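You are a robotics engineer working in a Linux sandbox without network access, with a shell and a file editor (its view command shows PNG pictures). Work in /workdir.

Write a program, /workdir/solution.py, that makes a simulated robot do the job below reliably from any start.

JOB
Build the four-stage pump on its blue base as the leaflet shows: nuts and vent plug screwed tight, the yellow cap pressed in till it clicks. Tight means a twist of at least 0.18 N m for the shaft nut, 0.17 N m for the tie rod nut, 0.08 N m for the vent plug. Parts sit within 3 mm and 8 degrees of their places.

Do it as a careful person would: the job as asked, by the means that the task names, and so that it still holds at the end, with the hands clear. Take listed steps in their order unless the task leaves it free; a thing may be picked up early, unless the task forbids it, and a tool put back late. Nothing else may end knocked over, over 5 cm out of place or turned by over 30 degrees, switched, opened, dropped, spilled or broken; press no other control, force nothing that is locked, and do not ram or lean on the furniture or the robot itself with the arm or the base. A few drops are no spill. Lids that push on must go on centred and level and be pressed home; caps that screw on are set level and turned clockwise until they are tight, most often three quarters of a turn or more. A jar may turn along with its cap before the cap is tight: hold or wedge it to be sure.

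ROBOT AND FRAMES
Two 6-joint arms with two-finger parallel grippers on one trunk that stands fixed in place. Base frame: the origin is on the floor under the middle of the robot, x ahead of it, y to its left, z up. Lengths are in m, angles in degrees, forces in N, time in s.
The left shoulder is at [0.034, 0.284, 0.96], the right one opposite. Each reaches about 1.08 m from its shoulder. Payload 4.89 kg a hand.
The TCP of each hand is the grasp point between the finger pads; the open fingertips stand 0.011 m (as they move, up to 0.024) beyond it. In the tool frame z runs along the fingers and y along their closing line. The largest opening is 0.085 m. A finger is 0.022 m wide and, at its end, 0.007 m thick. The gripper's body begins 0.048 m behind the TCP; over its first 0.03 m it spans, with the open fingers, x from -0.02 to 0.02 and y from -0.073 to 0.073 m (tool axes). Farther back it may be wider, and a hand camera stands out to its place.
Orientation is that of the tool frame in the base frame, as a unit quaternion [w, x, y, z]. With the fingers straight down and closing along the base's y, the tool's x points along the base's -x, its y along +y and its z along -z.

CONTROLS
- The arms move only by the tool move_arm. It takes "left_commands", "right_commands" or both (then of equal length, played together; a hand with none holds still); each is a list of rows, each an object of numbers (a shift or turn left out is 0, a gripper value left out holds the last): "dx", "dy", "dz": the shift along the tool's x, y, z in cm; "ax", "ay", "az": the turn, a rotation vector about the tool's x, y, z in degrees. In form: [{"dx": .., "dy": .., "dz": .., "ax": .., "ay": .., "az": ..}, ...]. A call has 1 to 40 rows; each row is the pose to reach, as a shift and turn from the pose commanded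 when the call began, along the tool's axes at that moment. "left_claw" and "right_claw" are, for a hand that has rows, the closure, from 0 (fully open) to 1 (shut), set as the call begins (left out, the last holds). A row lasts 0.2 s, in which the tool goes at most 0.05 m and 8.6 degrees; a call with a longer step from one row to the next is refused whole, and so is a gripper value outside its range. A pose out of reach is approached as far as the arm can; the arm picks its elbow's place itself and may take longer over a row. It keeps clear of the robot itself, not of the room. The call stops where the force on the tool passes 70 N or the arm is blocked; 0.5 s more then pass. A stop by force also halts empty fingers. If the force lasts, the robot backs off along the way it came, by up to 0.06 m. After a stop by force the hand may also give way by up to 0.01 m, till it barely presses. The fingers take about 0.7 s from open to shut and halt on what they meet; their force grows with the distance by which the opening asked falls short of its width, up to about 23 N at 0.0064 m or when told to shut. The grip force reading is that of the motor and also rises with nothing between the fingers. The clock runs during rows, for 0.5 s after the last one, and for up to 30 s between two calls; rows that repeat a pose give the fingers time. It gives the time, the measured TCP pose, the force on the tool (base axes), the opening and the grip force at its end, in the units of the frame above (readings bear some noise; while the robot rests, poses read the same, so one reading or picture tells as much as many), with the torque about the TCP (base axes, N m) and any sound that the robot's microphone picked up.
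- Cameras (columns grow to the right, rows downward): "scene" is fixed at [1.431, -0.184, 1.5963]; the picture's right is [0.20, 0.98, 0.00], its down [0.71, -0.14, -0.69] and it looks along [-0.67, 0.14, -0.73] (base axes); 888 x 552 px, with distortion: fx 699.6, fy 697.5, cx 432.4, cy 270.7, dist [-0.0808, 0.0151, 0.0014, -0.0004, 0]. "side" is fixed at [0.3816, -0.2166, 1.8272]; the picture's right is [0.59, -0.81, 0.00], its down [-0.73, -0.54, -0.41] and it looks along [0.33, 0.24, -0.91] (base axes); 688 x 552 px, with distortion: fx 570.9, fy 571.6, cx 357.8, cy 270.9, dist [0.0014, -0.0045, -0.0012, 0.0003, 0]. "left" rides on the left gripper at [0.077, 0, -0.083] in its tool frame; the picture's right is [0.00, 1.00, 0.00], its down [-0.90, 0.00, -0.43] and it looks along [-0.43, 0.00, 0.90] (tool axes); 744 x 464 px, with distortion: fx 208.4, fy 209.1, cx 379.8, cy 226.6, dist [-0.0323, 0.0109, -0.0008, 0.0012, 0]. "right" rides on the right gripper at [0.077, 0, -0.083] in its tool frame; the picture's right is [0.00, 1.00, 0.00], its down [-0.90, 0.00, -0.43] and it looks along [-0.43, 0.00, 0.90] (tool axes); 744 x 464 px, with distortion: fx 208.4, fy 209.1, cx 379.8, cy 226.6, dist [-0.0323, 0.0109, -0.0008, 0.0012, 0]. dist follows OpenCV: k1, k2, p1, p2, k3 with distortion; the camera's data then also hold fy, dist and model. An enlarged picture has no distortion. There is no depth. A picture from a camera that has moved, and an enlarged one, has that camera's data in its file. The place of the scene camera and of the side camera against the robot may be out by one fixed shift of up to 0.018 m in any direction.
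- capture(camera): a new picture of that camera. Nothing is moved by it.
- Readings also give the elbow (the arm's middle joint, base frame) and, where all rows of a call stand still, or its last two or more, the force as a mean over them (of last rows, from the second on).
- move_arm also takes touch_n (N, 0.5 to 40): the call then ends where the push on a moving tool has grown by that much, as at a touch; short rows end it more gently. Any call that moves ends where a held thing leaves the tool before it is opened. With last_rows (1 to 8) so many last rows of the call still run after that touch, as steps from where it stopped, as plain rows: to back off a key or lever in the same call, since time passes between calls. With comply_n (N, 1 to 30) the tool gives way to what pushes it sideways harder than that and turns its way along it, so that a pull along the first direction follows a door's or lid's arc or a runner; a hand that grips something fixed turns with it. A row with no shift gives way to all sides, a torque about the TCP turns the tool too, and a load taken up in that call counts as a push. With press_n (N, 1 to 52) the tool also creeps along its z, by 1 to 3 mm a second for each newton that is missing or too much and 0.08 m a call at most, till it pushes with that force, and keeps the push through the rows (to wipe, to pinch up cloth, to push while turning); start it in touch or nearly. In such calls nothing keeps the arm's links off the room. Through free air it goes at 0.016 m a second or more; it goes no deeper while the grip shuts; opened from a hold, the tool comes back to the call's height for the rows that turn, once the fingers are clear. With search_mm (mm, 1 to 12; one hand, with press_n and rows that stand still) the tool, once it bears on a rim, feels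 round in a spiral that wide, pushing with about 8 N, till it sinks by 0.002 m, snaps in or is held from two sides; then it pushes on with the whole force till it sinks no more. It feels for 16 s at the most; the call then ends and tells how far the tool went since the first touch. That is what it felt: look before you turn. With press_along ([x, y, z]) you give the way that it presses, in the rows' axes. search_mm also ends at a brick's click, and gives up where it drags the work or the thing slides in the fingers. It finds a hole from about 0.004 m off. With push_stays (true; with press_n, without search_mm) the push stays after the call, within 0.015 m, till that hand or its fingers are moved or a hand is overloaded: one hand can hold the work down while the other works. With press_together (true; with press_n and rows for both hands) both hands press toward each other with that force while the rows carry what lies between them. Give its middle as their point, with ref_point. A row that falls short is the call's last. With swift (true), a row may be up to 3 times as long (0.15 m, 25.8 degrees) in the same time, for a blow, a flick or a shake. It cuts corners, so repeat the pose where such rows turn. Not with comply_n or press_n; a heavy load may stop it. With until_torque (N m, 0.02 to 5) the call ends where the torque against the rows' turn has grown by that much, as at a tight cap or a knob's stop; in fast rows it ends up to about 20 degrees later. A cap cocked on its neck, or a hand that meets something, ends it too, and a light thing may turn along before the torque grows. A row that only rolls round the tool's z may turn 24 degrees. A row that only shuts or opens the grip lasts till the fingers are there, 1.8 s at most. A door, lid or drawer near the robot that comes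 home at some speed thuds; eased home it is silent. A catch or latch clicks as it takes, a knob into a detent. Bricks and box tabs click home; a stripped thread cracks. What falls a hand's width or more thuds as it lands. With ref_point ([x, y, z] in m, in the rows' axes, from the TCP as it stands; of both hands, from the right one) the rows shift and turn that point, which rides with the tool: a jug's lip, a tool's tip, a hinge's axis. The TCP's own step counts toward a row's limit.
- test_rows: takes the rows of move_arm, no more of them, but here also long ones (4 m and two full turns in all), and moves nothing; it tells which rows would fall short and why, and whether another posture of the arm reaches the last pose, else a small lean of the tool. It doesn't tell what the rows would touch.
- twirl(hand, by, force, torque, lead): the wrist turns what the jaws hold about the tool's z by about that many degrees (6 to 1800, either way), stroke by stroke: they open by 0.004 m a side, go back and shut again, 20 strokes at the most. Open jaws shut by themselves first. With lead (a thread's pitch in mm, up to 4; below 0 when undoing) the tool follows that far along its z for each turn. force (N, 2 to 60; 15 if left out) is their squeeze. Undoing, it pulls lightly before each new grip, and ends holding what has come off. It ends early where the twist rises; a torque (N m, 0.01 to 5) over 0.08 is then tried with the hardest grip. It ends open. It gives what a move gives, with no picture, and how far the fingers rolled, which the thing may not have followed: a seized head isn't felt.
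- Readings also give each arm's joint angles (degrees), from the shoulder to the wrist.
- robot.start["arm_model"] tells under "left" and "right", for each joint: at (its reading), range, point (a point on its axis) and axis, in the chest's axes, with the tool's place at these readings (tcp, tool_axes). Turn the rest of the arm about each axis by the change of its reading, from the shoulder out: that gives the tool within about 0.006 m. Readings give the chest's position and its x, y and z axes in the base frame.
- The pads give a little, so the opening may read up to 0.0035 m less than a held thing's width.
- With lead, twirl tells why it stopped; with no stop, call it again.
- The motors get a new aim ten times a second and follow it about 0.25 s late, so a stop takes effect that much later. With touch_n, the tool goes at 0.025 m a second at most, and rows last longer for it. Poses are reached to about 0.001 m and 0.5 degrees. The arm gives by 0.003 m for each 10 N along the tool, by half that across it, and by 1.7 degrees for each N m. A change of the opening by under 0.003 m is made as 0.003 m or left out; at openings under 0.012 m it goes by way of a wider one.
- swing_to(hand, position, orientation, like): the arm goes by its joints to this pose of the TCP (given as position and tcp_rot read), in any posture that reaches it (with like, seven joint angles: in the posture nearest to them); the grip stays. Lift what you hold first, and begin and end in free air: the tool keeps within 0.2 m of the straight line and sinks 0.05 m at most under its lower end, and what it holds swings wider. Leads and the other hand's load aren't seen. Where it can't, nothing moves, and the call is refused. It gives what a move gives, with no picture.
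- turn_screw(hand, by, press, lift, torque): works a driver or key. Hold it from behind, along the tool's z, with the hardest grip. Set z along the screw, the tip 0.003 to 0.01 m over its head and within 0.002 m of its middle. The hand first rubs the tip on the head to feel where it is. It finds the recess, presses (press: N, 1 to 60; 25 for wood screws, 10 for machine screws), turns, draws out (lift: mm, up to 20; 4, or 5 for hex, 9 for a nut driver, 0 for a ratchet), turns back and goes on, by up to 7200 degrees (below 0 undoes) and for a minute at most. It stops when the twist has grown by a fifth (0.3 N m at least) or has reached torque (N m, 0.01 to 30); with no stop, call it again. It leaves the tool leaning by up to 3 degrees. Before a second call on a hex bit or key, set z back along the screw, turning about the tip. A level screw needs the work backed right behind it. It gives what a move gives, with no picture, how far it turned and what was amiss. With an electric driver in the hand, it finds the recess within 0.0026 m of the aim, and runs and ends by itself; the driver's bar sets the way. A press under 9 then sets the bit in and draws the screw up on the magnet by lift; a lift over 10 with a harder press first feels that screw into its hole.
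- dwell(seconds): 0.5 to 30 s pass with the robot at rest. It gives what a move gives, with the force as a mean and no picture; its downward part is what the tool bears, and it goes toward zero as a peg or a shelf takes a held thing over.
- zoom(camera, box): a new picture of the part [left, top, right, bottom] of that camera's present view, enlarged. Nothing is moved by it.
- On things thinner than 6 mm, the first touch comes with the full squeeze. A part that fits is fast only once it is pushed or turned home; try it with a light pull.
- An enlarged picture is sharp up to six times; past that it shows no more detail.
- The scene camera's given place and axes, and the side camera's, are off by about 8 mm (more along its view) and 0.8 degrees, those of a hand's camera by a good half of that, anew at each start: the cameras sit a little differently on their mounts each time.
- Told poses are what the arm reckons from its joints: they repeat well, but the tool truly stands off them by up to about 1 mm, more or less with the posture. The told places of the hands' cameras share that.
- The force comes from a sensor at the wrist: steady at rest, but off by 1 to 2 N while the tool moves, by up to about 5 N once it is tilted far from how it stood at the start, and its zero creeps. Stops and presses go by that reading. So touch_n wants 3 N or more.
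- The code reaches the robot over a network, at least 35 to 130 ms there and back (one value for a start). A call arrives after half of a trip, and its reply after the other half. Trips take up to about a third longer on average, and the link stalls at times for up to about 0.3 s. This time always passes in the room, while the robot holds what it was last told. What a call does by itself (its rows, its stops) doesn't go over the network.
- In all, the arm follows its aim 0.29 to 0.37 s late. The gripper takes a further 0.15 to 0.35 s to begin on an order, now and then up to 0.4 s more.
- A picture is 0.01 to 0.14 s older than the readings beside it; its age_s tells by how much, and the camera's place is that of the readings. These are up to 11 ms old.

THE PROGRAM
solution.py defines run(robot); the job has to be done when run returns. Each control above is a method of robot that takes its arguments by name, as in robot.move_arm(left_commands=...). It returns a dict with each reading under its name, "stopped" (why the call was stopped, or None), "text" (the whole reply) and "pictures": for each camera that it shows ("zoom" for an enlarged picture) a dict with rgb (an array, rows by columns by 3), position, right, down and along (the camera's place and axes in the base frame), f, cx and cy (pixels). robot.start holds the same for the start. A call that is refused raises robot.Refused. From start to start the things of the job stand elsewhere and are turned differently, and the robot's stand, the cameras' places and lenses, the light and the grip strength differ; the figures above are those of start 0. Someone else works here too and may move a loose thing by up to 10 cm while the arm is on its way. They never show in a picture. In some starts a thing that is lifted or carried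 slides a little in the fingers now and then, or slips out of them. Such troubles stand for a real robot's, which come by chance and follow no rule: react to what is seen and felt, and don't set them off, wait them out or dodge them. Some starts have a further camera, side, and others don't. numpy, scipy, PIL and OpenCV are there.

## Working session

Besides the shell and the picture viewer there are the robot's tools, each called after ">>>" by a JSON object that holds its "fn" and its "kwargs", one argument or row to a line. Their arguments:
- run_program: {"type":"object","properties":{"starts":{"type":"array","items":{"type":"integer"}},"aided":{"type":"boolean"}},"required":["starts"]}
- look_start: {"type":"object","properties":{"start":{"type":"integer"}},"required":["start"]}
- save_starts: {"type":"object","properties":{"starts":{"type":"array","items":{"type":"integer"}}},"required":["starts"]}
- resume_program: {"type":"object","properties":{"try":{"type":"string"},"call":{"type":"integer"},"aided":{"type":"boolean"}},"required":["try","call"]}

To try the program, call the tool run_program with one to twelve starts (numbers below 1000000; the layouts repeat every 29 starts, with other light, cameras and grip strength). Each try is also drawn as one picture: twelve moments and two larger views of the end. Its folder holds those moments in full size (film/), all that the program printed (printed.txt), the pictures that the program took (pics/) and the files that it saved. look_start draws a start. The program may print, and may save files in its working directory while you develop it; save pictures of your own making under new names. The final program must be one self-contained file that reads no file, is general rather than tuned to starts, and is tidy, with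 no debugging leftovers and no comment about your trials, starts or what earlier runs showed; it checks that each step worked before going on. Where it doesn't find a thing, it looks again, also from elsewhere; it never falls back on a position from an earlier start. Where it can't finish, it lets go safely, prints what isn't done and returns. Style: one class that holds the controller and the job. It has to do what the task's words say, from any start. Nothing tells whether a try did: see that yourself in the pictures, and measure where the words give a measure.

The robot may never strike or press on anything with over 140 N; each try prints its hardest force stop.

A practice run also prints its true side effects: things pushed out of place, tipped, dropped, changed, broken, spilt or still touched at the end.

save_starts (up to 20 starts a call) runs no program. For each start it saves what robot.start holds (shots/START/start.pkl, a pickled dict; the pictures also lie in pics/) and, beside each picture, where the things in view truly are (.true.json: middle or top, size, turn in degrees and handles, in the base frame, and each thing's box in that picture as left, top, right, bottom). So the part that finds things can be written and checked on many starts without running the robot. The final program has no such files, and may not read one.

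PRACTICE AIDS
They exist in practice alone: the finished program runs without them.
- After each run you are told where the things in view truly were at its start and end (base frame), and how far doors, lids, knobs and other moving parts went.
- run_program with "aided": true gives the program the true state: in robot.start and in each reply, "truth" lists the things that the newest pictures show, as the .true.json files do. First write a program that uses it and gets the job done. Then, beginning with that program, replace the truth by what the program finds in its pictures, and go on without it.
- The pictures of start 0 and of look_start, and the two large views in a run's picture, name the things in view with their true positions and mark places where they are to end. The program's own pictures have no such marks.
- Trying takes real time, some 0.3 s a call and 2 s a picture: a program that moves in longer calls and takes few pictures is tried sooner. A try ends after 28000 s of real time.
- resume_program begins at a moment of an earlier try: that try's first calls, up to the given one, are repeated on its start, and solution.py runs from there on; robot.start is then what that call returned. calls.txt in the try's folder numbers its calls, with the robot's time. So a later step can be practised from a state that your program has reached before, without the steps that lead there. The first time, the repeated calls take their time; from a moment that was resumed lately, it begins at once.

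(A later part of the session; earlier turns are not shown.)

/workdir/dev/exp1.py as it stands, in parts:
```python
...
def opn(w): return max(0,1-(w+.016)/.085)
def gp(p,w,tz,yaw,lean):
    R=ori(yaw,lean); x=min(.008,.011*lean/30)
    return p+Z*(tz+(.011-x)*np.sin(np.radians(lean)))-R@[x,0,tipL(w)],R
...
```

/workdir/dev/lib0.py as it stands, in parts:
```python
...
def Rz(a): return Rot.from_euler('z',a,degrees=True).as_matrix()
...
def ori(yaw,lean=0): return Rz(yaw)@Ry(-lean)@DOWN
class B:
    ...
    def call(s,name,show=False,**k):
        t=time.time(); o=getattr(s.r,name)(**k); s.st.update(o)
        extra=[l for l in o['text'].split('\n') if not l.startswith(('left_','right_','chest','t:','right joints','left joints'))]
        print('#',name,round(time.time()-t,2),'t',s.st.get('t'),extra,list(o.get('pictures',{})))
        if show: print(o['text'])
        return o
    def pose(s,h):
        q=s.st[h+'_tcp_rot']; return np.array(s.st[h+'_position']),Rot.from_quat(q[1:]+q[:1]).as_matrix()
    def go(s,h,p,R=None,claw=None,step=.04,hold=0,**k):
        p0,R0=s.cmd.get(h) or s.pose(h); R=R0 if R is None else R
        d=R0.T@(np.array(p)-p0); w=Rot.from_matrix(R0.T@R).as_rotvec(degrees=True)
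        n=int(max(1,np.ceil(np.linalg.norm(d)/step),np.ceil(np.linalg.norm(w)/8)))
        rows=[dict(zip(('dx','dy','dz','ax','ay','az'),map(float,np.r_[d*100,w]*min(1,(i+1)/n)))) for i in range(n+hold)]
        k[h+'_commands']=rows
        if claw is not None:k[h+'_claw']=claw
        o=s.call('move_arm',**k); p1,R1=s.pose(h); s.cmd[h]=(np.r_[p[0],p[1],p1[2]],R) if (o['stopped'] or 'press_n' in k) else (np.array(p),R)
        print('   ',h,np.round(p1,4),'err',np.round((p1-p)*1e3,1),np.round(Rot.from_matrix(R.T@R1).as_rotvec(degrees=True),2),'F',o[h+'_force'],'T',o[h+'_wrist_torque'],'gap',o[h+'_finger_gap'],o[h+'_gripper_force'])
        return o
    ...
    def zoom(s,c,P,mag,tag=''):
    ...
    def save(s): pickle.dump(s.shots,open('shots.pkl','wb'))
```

>>> {"fn": "run_program", "kwargs": {
  "starts": [0]
}}

```text
start 0: the program crashed; ended at 295 s after 194 calls; force stops 2, the hardest at 89 N; side effects: none; picture: runs/005_start0/film.png
truly, at the start (base frame, m): stage impeller middle [0.661, -0.101, 0.745], turned -108.0 degrees; stage sleeve middle [0.908, 0.159, 0.745], turned -70.0 degrees; stage chamber middle [0.798, -0.182, 0.752], turned 69.0 degrees; stage impeller middle [1.017, 0.356, 0.745], turned 145.0 degrees; stage sleeve middle [0.654, 0.332, 0.745], turned 100.0 degrees; stage chamber middle [0.787, -0.491, 0.752], turned 110.0 degrees; stage impeller middle [0.833, 0.173, 0.745], turned 55.0 degrees; stage sleeve middle [0.654, 0.002, 0.745], turned -180.0 degrees; stage chamber middle [0.936, 0.081, 0.752], turned 22.0 degrees; stage impeller middle [0.795, 0.344, 0.745], turned 91.0 degrees; stage sleeve middle [0.978, -0.003, 0.745], turned 28.0 degrees; stage chamber middle [0.73, -0.308, 0.752], turned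 79.0 degrees; discharge head middle [0.89, -0.264, 0.76], turned -90.0 degrees; shaft nut middle [0.813, 0.08, 0.747], turned -132.0 degrees; tie rod nut middle [0.971, -0.147, 0.747], turned -135.0 degrees; tie rod nut middle [0.696, 0.062, 0.747], turned -53.0 degrees
truly, at the end (base frame, m): stage impeller middle [0.835, -0.05, 0.787], turned -16.0 degrees; stage sleeve middle [0.908, 0.159, 0.745], turned -70.0 degrees; stage chamber middle [0.798, -0.182, 0.752], turned 69.0 degrees; stage impeller middle [1.017, 0.356, 0.745], turned 145.0 degrees; stage sleeve middle [0.654, 0.332, 0.745], turned 100.0 degrees; stage chamber middle [0.787, -0.491, 0.752], turned 110.0 degrees; stage impeller middle [0.833, 0.173, 0.745], turned 57.0 degrees; stage sleeve middle [0.637, -0.002, 0.745], turned -27.0 degrees; stage chamber middle [0.936, 0.081, 0.752], turned 22.0 degrees; stage impeller middle [0.795, 0.344, 0.745], turned 91.0 degrees; stage sleeve middle [0.978, -0.003, 0.745], turned 28.0 degrees; stage chamber middle [0.73, -0.308, 0.752], turned 79.0 degrees; discharge head middle [0.89, -0.264, 0.76], turned -90.0 degrees; shaft nut middle [0.813, 0.08, 0.747], turned -132.0 degrees; tie rod nut middle [0.971, -0.147, 0.747], turned -135.0 degrees; tie rod nut middle [0.696, 0.062, 0.747], turned -53.0 degrees
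r [ 10.1 122.  142. ] [-3.6   0.9   2.51] F [0.0, 0.0, 1.3] T [-0.01, 0.09, -0.03] gap 0.0 18.7
# zoom 0.73 t 286.1 ['2.91 times; it has an f, cx and cy of its own'] ['zoom']
# move_arm 0.71 t 287.3 ['stops so far: 1, the hardest at 89 N'] []
    left [1.0239 0.475  0.9464] err [ 10.8 119.  141.4] [-3.6   1.01  2.51] F [-0.2, 0.3, 0.9] T [-0.03, 0.03, -0.05] gap 0.0 18.7
# move_arm 1.49 t 289.9 ['stops so far: 1, the hardest at 89 N'] []
    left [0.9215 0.4709 1.0918] err [ 13.4 107.8 141.8] [-3.6   0.9   2.51] F [-0.2, 0.4, 1.4] T [-0.07, 0.08, -0.06] gap 0.0 18.8
# move_arm 2.4 t 293.6 ['stops so far: 1, the hardest at 89 N'] []
    left [0.7078 0.0894 1.0708] err [ 11.7 109.4 115.8] [-3.6   0.79  2.51] F [0.0, 0.7, 1.8] T [-0.09, 0.14, -0.04] gap 0.0 19.2
# move_arm 1.27 t 295.3 ['stops so far: 2, the hardest at 89 N', 'stopped in row 5 (right hand): the force on the tool passed its limit at 70 N (the readings are from after the stop); the commanded pose is now the measured one'] []
    left [0.7045 0.1015 0.9575] err [  8.4 121.5 182.5] [1.27 0.68 1.2 ] F [-0.1, -0.3, 1.5] T [0.03, 0.1, -0.05] gap 0.0 18.6
Traceback (most recent call last):
  File "solution.py", line 72, in run
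    if h: xy=relay(b,h,xy,w,tz,yaw,lean); yaw=90
             ~~~~~^^^^^^^^^^^^^^^^^^^^^^
  File "solution.py", line 56, in relay
    S=(.70,-.02); pick(b,h,xy,w,tz,yaw,lean); put(b,h,S,w,tz,0,lean)
                                              ~~~^^^^^^^^^^^^^^^^^^^
  File "solution.py", line 54, in put
    b.go(h,g+.19*Z,R); b.go(h,g+.01*Z); b.go(h,g-.003*Z,touch_n=3,step=.002); b.go(h,b.cmd[h][0],claw=opn(w),hold=2); b.go(h,g+.2*Z)
                                        ~~~~^^^^^^^^^^^^^^^^^^^^^^^^^^^^^^^^
  File "solution.py", line 25, in go
    o=s.call('move_arm',**k); p1,R1=s.pose(h); s.cmd[h]=(np.r_[p[0],p[1],p1[2]],R) if (o['stopped'] or 'press_n' in k) else (np.array(p),R)
  File "solution.py", line 11, in call
    t=time.time(); o=getattr(s.r,name)(**k); s.st.update(o)
                     ~~~~~~~~~~~~~~~~~^^^^^
Refused: the rows must be a list of 1 to 40 entries
```

```bash
cd /workdir; d=$(ls -d runs/* | tail -1); grep -A1 -e stopped -e PART $d/printed.txt | cut -c1-150
```

```text
PART 0 0.047
# move_arm 1.19 t 4.5 [] []
--
PART 0 0.017
# move_arm 1.58 t 28.3 [] []
--
# move_arm 1.12 t 37.1 ['heard: thud', 'stopped in row 3 (right hand): the held thing left the tool; the commanded pose is now the measured one'] []
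    right [ 0.6959 -0.0103  0.9513] err [-139.5   40.    -3.7] [-0.26 -0.09 68.91] F [-1.0, 0.1, -0.6] T [-0.04, -0.15, 0.02] gap 0.0 18.5
--
PART 0 0.06
# move_arm 1.04 t 47.8 [] []
--
PART 1 0.047
# move_arm 1.09 t 69.0 [] []
--
# move_arm 1.75 t 77.2 ['heard: thud', 'stopped in row 4 (left hand): the held thing left the tool; the commanded pose is now the measured one'] []
    left [0.8326 0.1738 0.9514] err [-0.4  0.8  1.4] [ 0.23 -0.23 -0.11] F [-0.4, 0.3, -0.4] T [-0.04, -0.06, -0.02] gap 0.0332 1.3
--
# move_arm 1.58 t 84.6 ['left hand out of reach, approached as far as the arm can: row 6 (row 6: the arm would meet the other arm; short by 0.006 m an
    left [0.7482 0.0653 1.0081] err [48.2 85.3 45.7] [-6.07  0.8   0.23] F [0.2, 2.0, -7.6] T [0.32, -0.11, 0.02] gap 0.062 0.2
--
PART 1 0.017
# move_arm 0.77 t 108.5 ['stops so far: 1, the hardest at 89 N'] []
--
PART 1 0.06
# move_arm 1.54 t 150.0 ['stops so far: 1, the hardest at 89 N'] []
--
PART 2 0.047
# move_arm 0.72 t 171.5 ['stops so far: 1, the hardest at 89 N'] []
--
PART 2 0.017
# move_arm 1.31 t 214.7 ['left hand out of reach, approached as far as the arm can: row 7 (row 7: joint 3 at its end (1 is at the shoulder); short by 
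--
PART 2 0.06
# move_arm 1.6 t 258.4 ['stops so far: 1, the hardest at 89 N'] []
--
PART 3 0.047
# move_arm 1.59 t 280.7 ['stops so far: 1, the hardest at 89 N'] []
--
# move_arm 1.27 t 295.3 ['stops so far: 2, the hardest at 89 N', 'stopped in row 5 (right hand): the force on the tool passed its limit at 70 N (the r
    left [0.7045 0.1015 0.9575] err [  8.4 121.5 182.5] [1.27 0.68 1.2 ] F [-0.1, -0.3, 1.5] T [0.03, 0.1, -0.05] gap 0.0 18.6
--
    o=s.call('move_arm',**k); p1,R1=s.pose(h); s.cmd[h]=(np.r_[p[0],p[1],p1[2]],R) if (o['stopped'] or 'press_n' in k) else (np.array(p),R)
  File "solution.py", line 11, in call
```

```bash
cd /workdir; d=$(ls -d runs/* | tail -1); sed -n 1,105p $d/printed.txt | grep -v zoom| cut -c1-170 | sed 's/# move_arm [0-9.]* //' | paste - - | cut -c1-260; ls $d/pics | grep png | tr '\n' ' '
```

```text
t 1.9 [] []	    left [0.6496 0.3503 0.9603] err [-0.4  0.3  0.3] [ 0.34  0.   -0.11] F [0.3, -0.2, 0.1] T [0.03, 0.02, -0.01] gap 0.0853 0.1
PART 0 0.047	t 4.5 [] []
    right [ 0.6616 -0.102   0.9502] err [ 0.6 -1.   0.2] [ 0.   -0.11  0.  ] F [0.0, -0.4, -0.4] T [0.04, 0.0, 0.02] gap 0.0631 0.1	t 6.0 [] []
    right [ 0.6608 -0.1021  0.8025] err [-0.2 -1.1  0.1] [0. 0. 0.] F [-0.2, 0.2, -0.3] T [-0.02, -0.02, 0.02] gap 0.0631 0.0	t 8.2 [] []
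    right [ 0.6608 -0.101   0.7623] err [-0.2  0.  -0.1] [ 0.   -0.11  0.  ] F [0.7, -0.4, 0.2] T [0.05, 0.09, 0.03] gap 0.0631 0.0	t 10.5 [] []
    right [ 0.6607 -0.1012  0.7625] err [-0.3 -0.2  0.1] [ 0.   -0.11  0.  ] F [0.5, -0.3, 0.0] T [0.02, 0.07, 0.03] gap 0.0468 23.2	t 11.8 [] []
    right [ 0.6614 -0.1013  0.8027] err [ 0.4 -0.3  0.3] [0. 0. 0.] F [0.2, -0.2, -1.3] T [0.01, 0.02, 0.0] gap 0.0468 23.2	t 13.5 [] []
    right [ 0.661  -0.1012  0.9503] err [ 0.  -0.2  0.3] [ 0.   -0.11  0.  ] F [-0.1, 0.1, -2.1] T [-0.03, -0.02, -0.01] gap 0.0468 22.6	t 16.6 [] []
    right [ 0.835  -0.0502  0.9549] err [-0.4  0.1 -0.1] [-0.08  0.08 -0.  ] F [-1.0, 0.0, -0.9] T [-0.03, -0.16, 0.02] gap 0.0468 22.7	t 17.7 [] []
    right [ 0.8352 -0.0502  0.9122] err [-0.2  0.1  0.8] [ 0.    0.16 -0.  ] F [0.4, -0.1, -0.7] T [0.01, 0.05, 0.02] gap 0.0468 22.3	t 22.2 [] []
    right [ 0.8356 -0.0507  0.8379] err [ 0.2 -0.4 -0.1] [ 0.    0.16 -0.  ] F [-0.1, 0.1, -0.3] T [-0.03, -0.03, 0.04] gap 0.0468 23.0	t 23.9 [] []
    right [ 0.8356 -0.0508  0.8376] err [ 0.2 -0.5 -0.4] [ 0.    0.16 -0.  ] F [-0.3, 0.0, 0.2] T [-0.01, -0.03, 0.03] gap 0.0629 0.1	t 25.1 [] []
    right [ 0.8352 -0.0506  0.9554] err [-0.2 -0.3  0.4] [ 0.    0.16 -0.  ] F [-0.4, 0.2, -1.0] T [-0.04, -0.06, 0.02] gap 0.0629 0.2	PART 0 0.017
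t 28.3 [] []	    right [0.6543 0.0019 0.9498] err [ 0.3 -0.1 -0.2] [-0.23  0.11 -0.11] F [0.6, 0.1, -0.6] T [0.0, 0.09, 0.0] gap 0.0328 0.1
t 29.8 [] []	    right [0.6534 0.0016 0.8059] err [-0.6 -0.4 -0.2] [-0.23  0.23 -0.23] F [0.2, -0.8, -0.2] T [0.12, 0.02, 0.04] gap 0.0328 0.1
t 31.2 [] []	    right [0.6542 0.0019 0.7657] err [ 0.2 -0.1 -0.4] [-0.23  0.23 -0.23] F [-0.3, -0.1, 0.3] T [0.01, -0.05, 0.02] gap 0.0328 0.1
t 33.3 [] []	    right [0.6541 0.0018 0.7662] err [ 0.1 -0.2  0.1] [-0.23  0.23 -0.23] F [0.0, 0.0, 0.1] T [-0.02, -0.01, 0.02] gap 0.0168 23.0
t 34.4 [] []	    right [0.6537 0.0015 0.8061] err [-0.3 -0.5 -0. ] [-0.23  0.23 -0.23] F [-0.1, -0.4, -1.2] T [0.06, -0.02, 0.01] gap 0.0168 23.1
t 35.9 [] []	    right [0.6541 0.0016 0.9501] err [ 0.1 -0.4  0.1] [-0.23  0.23 -0.23] F [0.3, -0.2, -1.0] T [0.02, 0.06, 0.0] gap 0.0168 22.6
t 37.1 ['heard: thud', 'stopped in row 3 (right hand): the held thing left the tool; the commanded pose is now the measured one'] []	    right [ 0.6959 -0.0103  0.9513] err [-139.5   40.    -3.7] [-0.26 -0.09 68.91] F [-1.0, 0.1, -0.6] T [-0.04, -0.15, 0.02] g
t 38.0 [] []	    right [ 0.696  -0.0099  0.916 ] err [-139.4   40.4    0.9] [-0.09 -0.09 69.13] F [-0.4, 0.2, 0.7] T [-0.02, -0.06, 0.03] gap 0.0 18.6
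t 42.7 [] []	    right [ 0.6958 -0.01    0.8376] err [-139.6   40.3   -0.4] [-0.17  0.   69.13] F [0.1, -0.2, 0.2] T [0.03, 0.01, 0.03] gap 0.0 19.2
t 44.4 [] []	    right [ 0.6957 -0.0101  0.8377] err [-139.7   40.2   -0.3] [-0.17  0.   69.13] F [0.1, -0.2, -0.1] T [0.03, 0.01, 0.03] gap 0.0328 0.0
t 45.6 [] []	    right [ 0.696  -0.0101  0.9549] err [-1.394e+02  4.020e+01 -1.000e-01] [-0.09 -0.09 69.13] F [0.0, 0.2, -0.7] T [-0.03, 0.0, 0.0] gap 0.0328 0.0
PART 0 0.06	t 47.8 [] []
    right [ 0.5595 -0.0229  0.9506] err [-238.5  159.1    0.6] [-0.16  0.07 69.01] F [-0.2, -0.1, -0.4] T [0.03, -0.03, 0.01] gap 0.076 0.1	t 49.3 [] []
    right [ 0.5593 -0.0223  0.8093] err [-238.7  159.7    0.3] [-0.21  0.18 68.9 ] F [-0.3, -0.4, -0.5] T [0.04, -0.04, 0.04] gap 0.076 0.1	t 50.7 [] []
    right [ 0.5593 -0.0224  0.7688] err [-2.387e+02  1.596e+02 -2.000e-01] [-0.21  0.18 68.9 ] F [-0.1, -0.1, 0.1] T [0.0, -0.02, 0.04] gap 0.076 0.1	t 53.2 [] []
    right [ 0.5594 -0.0224  0.769 ] err [-238.6  159.6    0. ] [-0.21  0.18 68.9 ] F [-0.3, -0.1, 0.2] T [0.01, -0.03, 0.04] gap 0.0 17.4	t 54.4 [] []
    right [ 0.5593 -0.0222  0.8096] err [-238.7  159.8    0.6] [-0.21  0.18 68.9 ] F [-0.8, -0.2, -1.1] T [0.02, -0.11, -0.01] gap 0.0 17.4	t 55.9 [] []
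    right [ 0.5595 -0.0229  0.9503] err [-238.5  159.1    0.3] [-0.21  0.18 68.9 ] F [0.4, -0.3, -0.8] T [0.04, 0.06, 0.01] gap 0.0 17.5	t 57.7 [] []
    right [ 0.6964 -0.0103  0.9553] err [-139.    40.     0.3] [-0.34  0.17 68.8 ] F [-0.3, 0.0, -0.9] T [-0.01, -0.06, 0.02] gap 0.0 17.9	t 58.8 [] []
    right [ 0.6963 -0.0104  0.9183] err [-139.1   39.9    0.3] [-0.43  0.09 68.91] F [-0.1, -0.6, -0.2] T [0.08, -0.02, 0.02] gap 0.0 17.3	t 63.5 [] []
    right [ 0.6957 -0.0102  0.8381] err [-1.397e+02  4.010e+01  1.000e-01] [-0.43  0.09 68.91] F [-0.2, 0.1, 0.0] T [-0.01, -0.03, 0.02] gap 0.0 17.0	t 65.6 [] []
    right [ 0.6957 -0.0102  0.8382] err [-139.7   40.1    0.2] [-0.43  0.09 68.91] F [-0.3, 0.2, 0.0] T [-0.02, -0.05, 0.02] gap 0.0769 0.1	t 66.9 [] []
    right [ 0.696  -0.0103  0.9548] err [-139.4   40.    -0.2] [-0.34  0.   68.91] F [-0.1, -0.3, 0.0] T [0.04, -0.01, -0.01] gap 0.0769 0.0	PART 1 0.047
t 69.0 [] []	    left [0.8328 0.1729 0.9505] err [-0.2 -0.1  0.5] [ 0.    0.11 -0.11] F [-0.6, 0.2, -0.1] T [-0.05, -0.07, -0.01] gap 0.0631 0.1
t 70.5 [] []	    left [0.8334 0.1728 0.8027] err [ 0.4 -0.2  0.3] [ 0.11  0.11 -0.11] F [-0.1, 0.1, 0.0] T [-0.05, 0.0, -0.01] gap 0.0631 0.1
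t 71.9 [] []	    left [0.8332 0.1731 0.7633] err [0.2 0.1 0.9] [ 0.11  0.   -0.11] F [-0.6, 0.2, 0.5] T [-0.03, -0.08, 0.0] gap 0.0631 0.0
t 74.2 [] []	    left [0.8332 0.1731 0.7634] err [0.2 0.1 1. ] [ 0.11  0.   -0.11] F [-0.3, 0.1, 0.7] T [0.0, -0.05, 0.0] gap 0.0463 22.5
t 75.4 [] []	    left [0.833  0.173  0.8031] err [0.  0.  0.7] [ 0.23  0.   -0.11] F [-0.4, 0.0, -1.0] T [0.01, -0.05, -0.03] gap 0.0463 22.8
t 77.2 ['heard: thud', 'stopped in row 4 (left hand): the held thing left the tool; the commanded pose is now the measured one'] []	    left [0.8326 0.1738 0.9514] err [-0.4  0.8  1.4] [ 0.23 -0.23 -0.11] F [-0.4, 0.3, -0.4] T [-0.04, -0.06, -0.02] gap 0.0332 
t 78.7 ['left hand out of reach, approached as far as the arm can: row 4 (row 4: the arm would meet the other arm; short by 0.013 m and 0.0 degrees)'] []	    left [0.7521 0.0578 0.9534] err [52.1 77.8  1. ] [1.26 0.11 0.92] F [1.4, 8.4, 2.9] T [-0.77, 0.33, -0
t 79.8 ['left hand out of reach, approached as far as the arm can: row 2 (row 2: the arm would meet the other arm; short by 0.009 m and 0.0 degrees)'] []	    left [0.7527 0.0585 0.8927] err [ 52.7  78.5 120.3] [2.29 0.8  1.37] F [0.9, 12.8, 7.2] T [-1.32, 0.57
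t 80.9 ['left hand out of reach, approached as far as the arm can: row 2 (row 2: the arm would meet the other arm; short by 0.004 m and 0.0 degrees)'] []	    left [0.7527 0.0584 0.8929] err [ 52.7  78.4 133.5] [2.41 0.57 1.37] F [1.0, 12.3, 7.4] T [-1.24, 0.58
t 82.8 [] []	    left [0.7529 0.0585 0.8922] err [ 52.9  78.5 132.8] [2.18 0.69 1.37] F [0.1, 12.7, 6.8] T [-1.33, 0.44, -0.92] gap 0.0631 0.0
t 84.6 ['left hand out of reach, approached as far as the arm can: row 6 (row 6: the arm would meet the other arm; short by 0.006 m and 0.0 degrees)', 'st	    left [0.7482 0.0653 1.0081] err [48.2 85.3 45.7] [-6.07  0.8   0.23] F [0.2, 2.0, -7.6] T [0.32, -0.1
000_left.png 000_right.png 000_scene.png 000_side.png 005_zoom.png 008_zoom.png 019_zoom.png 023_zoom.png 026_zoom.png 036_zoom.png 040_zoom.png 044_zoom.png 054_zoom.png 057_zoom.png 061_zoom.png 075_zoom.png 078_zoom.png 089_zoom.png 092_zoom.png 096_zoom.png 109_zoom.png 113_zoom.png 123_zoom.png 126_zoom.png 130_zoom.png 139_zoom.png 142_zoom.png 146_zoom.png 158_zoom.png 162_zoom.png 171_zoom.png 174_zoom.png 177_zoom.png 190_zoom.png 193_zoom.png 202_zoom.png 205_zoom.png 209_zoom.png 218_zoom.png 221_zoom.png 224_zoom.png 
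```

```bash
cd /workdir; python3 - <<'E'
s=open('dev/lib0.py').read()
s=s.replace("        print('   ',h,","        if o['stopped'] and 'measured one' in o['stopped']: s.cmd[h]=None\n        print('   ',h,")
open('dev/lib0.py','w').write(s)
E
cat > dev/exp2.py <<'E'
import io,contextlib
def run(robot):
    log=[]
    with contextlib.redirect_stdout(io.StringIO()) as f:
      b=B(robot)
      def truth(h,name,near):
        o=b.call('capture',camera='scene'); o2=b.call('capture',camera=h)
        c=[t for t in o['truth']+o2['truth'] if t['name']==name]
        return min(c,key=lambda t:np.linalg.norm(np.array(t['centre'])-near))
      n=0
      for h,sy in (('left',.42),('right',-.42)):
        ts=[t for t in robot.start['truth'] if np.hypot(t['centre'][0]-.06,t['centre'][1]-sy)<.85 and t['centre'][1]*np.sign(sy)>(.2 if sy>0 else .12) and 'head' not in t['name']][:4]
        for t in ts:
            w=t['size'][0]; tz=.0008 if w<.05 else .008; p=np.r_[t['centre'][:2],.74]; g,R=gp(p,w,tz,0,0)
            b.go(h,g+.2*Z,R,claw=opn(w)); b.go(h,g+.02*Z); b.go(h,g,step=.02); o=b.go(h,g,claw=1,hold=2)
            log.append(f"{t['name']} gap {o[h+'_finger_gap']} {o[h+'_gripper_force']}")
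            for d in ([0,0,.04],[0,0,.19],[0,.15*np.sign(sy),.19],[0,0,.19],[0,0,.02]):
                o=b.go(h,g+d); q=b.pose(h)[0]; e=q+np.array(t['centre'])-g; u=truth(h,t['name'],e)
                off=np.round((np.array(u['centre'])-e)*1e3)
                if o['stopped'] or abs(off).max()>1 or u['tilt']: log.append(f"    t {o['t']} {d} off {off} tilt {u['tilt']} yaw {u['yaw']-t['yaw']} {o['stopped']}")
                if o['stopped']: break
            else: b.go(h,g-.002*Z,touch_n=3,step=.003)
            b.go(h,b.pose(h)[0],claw=opn(w),hold=2); b.go(h,g+.2*Z)
        b.go(h,[.6,sy,1.0])
    print('\n'.join(log))
E
cat dev/lib0.py dev/exp1.py dev/exp2.py > solution.py
```

```text
(no output)
```

>>> {"fn": "run_program", "kwargs": {
  "starts": [0,1,2,4],
  "aided": true
}}

```text
start 0: the program ran to its end; ended at 105 s after 111 calls; force stops 0; side effects: none; picture: runs/006_start0/film.png
truly, at the start (base frame, m): stage impeller middle [0.661, -0.101, 0.745], turned -108.0 degrees; stage sleeve middle [0.908, 0.159, 0.745], turned -70.0 degrees; stage chamber middle [0.798, -0.182, 0.752], turned 69.0 degrees; stage impeller middle [1.017, 0.356, 0.745], turned 145.0 degrees; stage sleeve middle [0.654, 0.332, 0.745], turned 100.0 degrees; stage chamber middle [0.787, -0.491, 0.752], turned 110.0 degrees; stage impeller middle [0.833, 0.173, 0.745], turned 55.0 degrees; stage sleeve middle [0.654, 0.002, 0.745], turned -180.0 degrees; stage chamber middle [0.936, 0.081, 0.752], turned 22.0 degrees; stage impeller middle [0.795, 0.344, 0.745], turned 91.0 degrees; stage sleeve middle [0.978, -0.003, 0.745], turned 28.0 degrees; stage chamber middle [0.73, -0.308, 0.752], turned 79.0 degrees; discharge head middle [0.89, -0.264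, 0.76], turned -90.0 degrees; shaft nut middle [0.813, 0.08, 0.747], turned -132.0 degrees; tie rod nut middle [0.971, -0.147, 0.747], turned -135.0 degrees; tie rod nut middle [0.696, 0.062, 0.747], turned -53.0 degrees
truly, at the end (base frame, m): stage impeller middle [0.661, -0.101, 0.745], turned -108.0 degrees; stage sleeve middle [0.908, 0.159, 0.745], turned -70.0 degrees; stage chamber middle [0.798, -0.182, 0.752], turned 69.0 degrees; stage impeller middle [1.017, 0.356, 0.745], turned 145.0 degrees; stage sleeve middle [0.654, 0.332, 0.745], turned 100.0 degrees; stage chamber middle [0.788, -0.49, 0.752], turned 100.0 degrees; stage impeller middle [0.833, 0.173, 0.745], turned 55.0 degrees; stage sleeve middle [0.654, 0.002, 0.745], turned -180.0 degrees; stage chamber middle [0.936, 0.081, 0.752], turned 22.0 degrees; stage impeller middle [0.795, 0.344, 0.745], turned 91.0 degrees; stage sleeve middle [0.978, -0.003, 0.745], turned 28.0 degrees; stage chamber middle [0.73, -0.308, 0.752], turned 79.0 degrees; discharge head middle [0.89, -0.264, 0.76], turned -90.0 degrees; shaft nut middle [0.813, 0.08, 0.747], turned -132.0 degrees; tie rod nut middle [0.971, -0.147, 0.747], turned -135.0 degrees; tie rod nut middle [0.696, 0.062, 0.747], turned -53.0 degrees
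stage sleeve gap 0.0168 23.2
stage impeller gap 0.0468 22.4
stage chamber gap 0.0601 22.6
stage chamber gap 0.0601 22.7
    t 77.3 [0, 0, 0.19] off [   1.    1. -156.] tilt 0 yaw -9.0 None
    t 78.1 [0, 0, 0.02] off [   1.    1. -181.] tilt 0 yaw -10.0 stopped in row 1 (right hand): the held thing left the tool; the commanded pose is now the measured one
stage chamber gap 0.0601 22.3

start 1: the program ran to its end; ended at 90 s after 90 calls; force stops 0; side effects: none; picture: runs/006_start1/film.png
truly, at the start (base frame, m): stage impeller middle [0.772, 0.135, 0.745], turned 12.0 degrees; stage sleeve middle [0.933, 0.223, 0.745], turned 126.0 degrees; stage chamber middle [0.663, -0.278, 0.752], turned -83.0 degrees; stage impeller middle [0.928, 0.293, 0.745], turned -63.0 degrees; stage sleeve middle [0.93, 0.119, 0.745], turned 16.0 degrees; stage chamber middle [0.924, -0.458, 0.752], turned -37.0 degrees; stage impeller middle [0.727, -0.002, 0.745], turned 97.0 degrees; stage sleeve middle [1.047, 0.293, 0.745], turned 91.0 degrees; stage chamber middle [0.782, -0.14, 0.752], turned -33.0 degrees; stage impeller middle [0.657, 0.077, 0.745], turned -60.0 degrees; stage sleeve middle [0.642, 0.263, 0.745], turned 56.0 degrees; stage chamber middle [0.685, -0.175, 0.752], turned -103.0 degrees; discharge head middle [0.93, -0.265, 0.76], turned 1.0 degrees; shaft nut middle [0.974, 0.391, 0.747], turned 98.0 degrees; tie rod nut middle [0.956, 0.077, 0.747], turned -67.0 degrees; tie rod nut middle [0.906, -0.177, 0.747], turned -32.0 degrees
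truly, at the end (base frame, m): stage impeller middle [0.772, 0.135, 0.745], turned 12.0 degrees; stage sleeve middle [0.933, 0.223, 0.745], turned 126.0 degrees; stage chamber middle [0.663, -0.278, 0.752], turned -83.0 degrees; stage impeller middle [0.928, 0.293, 0.745], turned -63.0 degrees; stage sleeve middle [0.93, 0.119, 0.745], turned 16.0 degrees; stage chamber middle [0.924, -0.458, 0.752], turned -37.0 degrees; stage impeller middle [0.727, -0.002, 0.745], turned 97.0 degrees; stage sleeve middle [1.047, 0.293, 0.745], turned 91.0 degrees; stage chamber middle [0.713, -0.075, 0.752], turned -32.0 degrees; stage impeller middle [0.657, 0.077, 0.745], turned -60.0 degrees; stage sleeve middle [0.642, 0.263, 0.745], turned 56.0 degrees; stage chamber middle [0.685, -0.175, 0.752], turned -103.0 degrees; discharge head middle [0.93, -0.265, 0.76], turned 1.0 degrees; shaft nut middle [0.974, 0.391, 0.747], turned 98.0 degrees; tie rod nut middle [0.956, 0.077, 0.747], turned -67.0 degrees; tie rod nut middle [0.906, -0.177, 0.747], turned -32.0 degrees
stage sleeve gap 0.0168 32.4
stage chamber gap 0.0596 32.7
stage chamber gap 0.0 26.3
    t 51.8 [0, 0, 0.04] off [-69.  66. -40.] tilt 0 yaw 1.0 None
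    t 53.5 [0, 0, 0.19] off [ -69.   65. -190.] tilt 0 yaw 1.0 None
    t 55.3 [0, np.float64(-0.15), 0.19] off [-119.   12. -190.] tilt 0 yaw -50.0 None
    t 57.9 [0, 0, 0.19] off [ -69.   66. -190.] tilt 0 yaw 1.0 None
    t 60.7 [0, 0, 0.02] off [-69.  65. -21.] tilt 0 yaw 1.0 None
stage chamber gap 0.0599 32.5

start 2: the program ran to its end; ended at 117 s after 112 calls; force stops 0; side effects: none; picture: runs/006_start2/film.png
truly, at the start (base frame, m): stage impeller middle [0.868, 0.432, 0.745], turned -22.0 degrees; stage sleeve middle [0.911, 0.104, 0.745], turned -53.0 degrees; stage chamber middle [0.946, -0.095, 0.752], turned 4.0 degrees; stage impeller middle [0.724, 0.242, 0.745], turned 78.0 degrees; stage sleeve middle [0.672, 0.117, 0.745], turned -127.0 degrees; stage chamber middle [0.721, -0.144, 0.752], turned -174.0 degrees; stage impeller middle [0.724, 0.049, 0.745], turned 160.0 degrees; stage sleeve middle [0.657, 0.348, 0.745], turned 95.0 degrees; stage chamber middle [1.011, -0.306, 0.752], turned 1.0 degrees; stage impeller middle [0.91, 0.229, 0.745], turned -7.0 degrees; stage sleeve middle [0.736, 0.351, 0.745], turned -128.0 degrees; stage chamber middle [0.807, -0.037, 0.752], turned 152.0 degrees; discharge head middle [0.822, -0.166, 0.76], turned 75.0 degrees; shaft nut middle [0.958, 0.316, 0.747], turned -177.0 degrees; tie rod nut middle [0.928, 0.011, 0.747], turned -91.0 degrees; tie rod nut middle [0.8, 0.261, 0.747], turned 12.0 degrees
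truly, at the end (base frame, m): stage impeller middle [0.867, 0.432, 0.745], turned -22.0 degrees; stage sleeve middle [0.911, 0.104, 0.745], turned -53.0 degrees; stage chamber middle [0.946, -0.095, 0.752], turned 4.0 degrees; stage impeller middle [0.635, 0.287, 0.745], turned 74.0 degrees; stage sleeve middle [0.672, 0.117, 0.745], turned -127.0 degrees; stage chamber middle [0.722, -0.145, 0.752], turned -174.0 degrees; stage impeller middle [0.724, 0.049, 0.745], turned 160.0 degrees; stage sleeve middle [0.657, 0.348, 0.745], turned 95.0 degrees; stage chamber middle [1.011, -0.306, 0.752], turned 1.0 degrees; stage impeller middle [0.91, 0.229, 0.745], turned -7.0 degrees; stage sleeve middle [0.736, 0.351, 0.745], turned -128.0 degrees; stage chamber middle [0.807, -0.037, 0.752], turned 152.0 degrees; discharge head middle [0.822, -0.166, 0.76], turned 75.0 degrees; shaft nut middle [0.958, 0.316, 0.747], turned -177.0 degrees; tie rod nut middle [0.928, 0.011, 0.747], turned -91.0 degrees; tie rod nut middle [0.8, 0.261, 0.747], turned 12.0 degrees
stage impeller gap 0.0468 42.4
stage impeller gap 0.0 32.5
    t 30.8 [0, 0, 0.04] off [-89.  45. -40.] tilt 0 yaw -4.0 None
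    t 32.6 [0, 0, 0.19] off [ -88.   45. -190.] tilt 0 yaw -4.0 None
    t 35.3 [0, np.float64(0.15), 0.19] off [ -89. -104. -190.] tilt 0 yaw -4.0 None
    t 38.0 [0, 0, 0.19] off [ -89.   44. -190.] tilt 0 yaw -4.0 None
    t 40.0 [0, 0, 0.02] off [-89.  44. -20.] tilt 0 yaw -4.0 None
stage sleeve gap 0.0168 42.6
    t 60.1 [0, 0, 0.19] off [-0.  0.  2.] tilt 0 yaw 0.0 None
stage sleeve gap 0.0168 42.9
stage chamber gap 0.0596 42.8

start 4: the program ran to its end; ended at 121 s after 112 calls; force stops 0; side effects: none; picture: runs/006_start4/film.png
truly, at the start (base frame, m): stage impeller middle [0.788, 0.337, 0.745], turned 126.0 degrees; stage sleeve middle [0.75, 0.535, 0.745], turned 144.0 degrees; stage chamber middle [0.692, 0.031, 0.752], turned -46.0 degrees; stage impeller middle [0.682, 0.32, 0.745], turned -178.0 degrees; stage sleeve middle [0.742, 0.405, 0.745], turned 129.0 degrees; stage chamber middle [0.704, -0.346, 0.752], turned 49.0 degrees; stage impeller middle [0.724, 0.212, 0.745], turned 79.0 degrees; stage sleeve middle [0.679, 0.134, 0.745], turned 145.0 degrees; stage chamber middle [0.809, -0.09, 0.752], turned -112.0 degrees; stage impeller middle [0.886, 0.34, 0.745], turned 30.0 degrees; stage sleeve middle [0.636, 0.428, 0.745], turned 4.0 degrees; stage chamber middle [0.908, -0.237, 0.752], turned -120.0 degrees; discharge head middle [0.652, -0.155, 0.76], turned -94.0 degrees; shaft nut middle [0.678, 0.382, 0.747], turned 160.0 degrees; tie rod nut middle [0.652, 0.234, 0.747], turned -86.0 degrees; tie rod nut middle [0.89, 0.224, 0.747], turned 156.0 degrees
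truly, at the end (base frame, m): stage impeller middle [0.788, 0.336, 0.745], turned 125.0 degrees; stage sleeve middle [0.75, 0.535, 0.745], turned 145.0 degrees; stage chamber middle [0.692, 0.031, 0.752], turned -46.0 degrees; stage impeller middle [0.683, 0.319, 0.745], turned -178.0 degrees; stage sleeve middle [0.742, 0.404, 0.745], turned 129.0 degrees; stage chamber middle [0.705, -0.346, 0.752], turned 49.0 degrees; stage impeller middle [0.724, 0.212, 0.745], turned 79.0 degrees; stage sleeve middle [0.679, 0.134, 0.745], turned 145.0 degrees; stage chamber middle [0.809, -0.09, 0.752], turned -112.0 degrees; stage impeller middle [0.886, 0.34, 0.745], turned 30.0 degrees; stage sleeve middle [0.636, 0.428, 0.745], turned 4.0 degrees; stage chamber middle [0.908, -0.237, 0.752], turned -120.0 degrees; discharge head middle [0.652, -0.155, 0.76], turned -94.0 degrees; shaft nut middle [0.678, 0.382, 0.747], turned 160.0 degrees; tie rod nut middle [0.652, 0.234, 0.747], turned -86.0 degrees; tie rod nut middle [0.89, 0.224, 0.747], turned 156.0 degrees
stage impeller gap 0.0464 20.8
stage sleeve gap 0.0167 20.9
stage impeller gap 0.0467 20.3
stage sleeve gap 0.0167 20.9
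    t 78.7 [0, 0, 0.04] off [ 0. -1.  2.] tilt 0 yaw 0.0 None
stage chamber gap 0.0597 20.8
```

```bash
cd /workdir; cat > dev/exp3.py <<'E'
import io,contextlib
def box(b,h,bx,tag):
    o=b.call('zoom',camera=h,box=bx); pic=dict(o['pictures']['zoom']); pic['tag']=tag; pic['cam']=h; pic['st']={k:v for k,v in b.st.items() if k.startswith(('left_','right_'))}; b.shots.append(pic)
def run(robot):
  with contextlib.redirect_stdout(io.StringIO()) as f:
    b=B(robot)
    b.go('right',[.55,-.55,1.03],ori(0))
    for h,s in (('left',1),('right',-1)):
        for x,y,z,yaw,lean in ((.72,.25,1.0,-80,0),(.72,.25,1.0,60,0),(.70,.10,1.02,0,0),(.86,.14,1.02,-10,15),(.88,.48,1.02,0,15),(.70,.50,1.02,0,0)):
            b.go(h,[x,y*s,z],ori(yaw*s,lean),claw=.8); box(b,h,[194,14,566,246],'survey')
        box(b,h,[318,211,442,289],'fingers')
        b.go(h,[.55,.55*s,1.03],ori(0))
    if abs(robot.start['left_position'][1]-.1762)<1e-3:
        for n,h,xy,yaw in (('cap','right',(.7306,-.1128),20),('imp','right',(.661,-.101),20),('slv','right',(.654,.002),20),('nut','right',(.696,.062),0),('chm','right',(.73,-.308),0),('head','right',(.89,-.264),0),('plug','right',(.9523,-.3377),20),('snut','left',(.813,.08),-45)):
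            p=np.r_[xy,.748]
            if h=='left': b.go('right',[.55,-.55,1.03],ori(0))
            b.go(h,p+Rz(yaw)@[-.04,0,.23],ori(yaw),claw=0)
            b.go(h,p+Rz(yaw)@[0,0,.07],ori(yaw)); b.zoom(h,p+(n=='head')*.02*Z,3.2 if n=='head' else 5.9,n)
            b.go(h,p+Rz(yaw)@[-.0,0,.065],ori(yaw,45)); b.zoom(h,p+(n=='head')*.015*Z,3.2 if n=='head' else 5.9,n+'_s')
            b.go(h,p+Rz(yaw)@[-.04,0,.23],ori(yaw))
    b.save()
  print([l[:200] for l in f.getvalue().split('\n') if 'reach' in l or 'stopped' in l])
E
cat dev/lib0.py dev/exp1.py dev/exp3.py > solution.py
```

```text
(no output)
```

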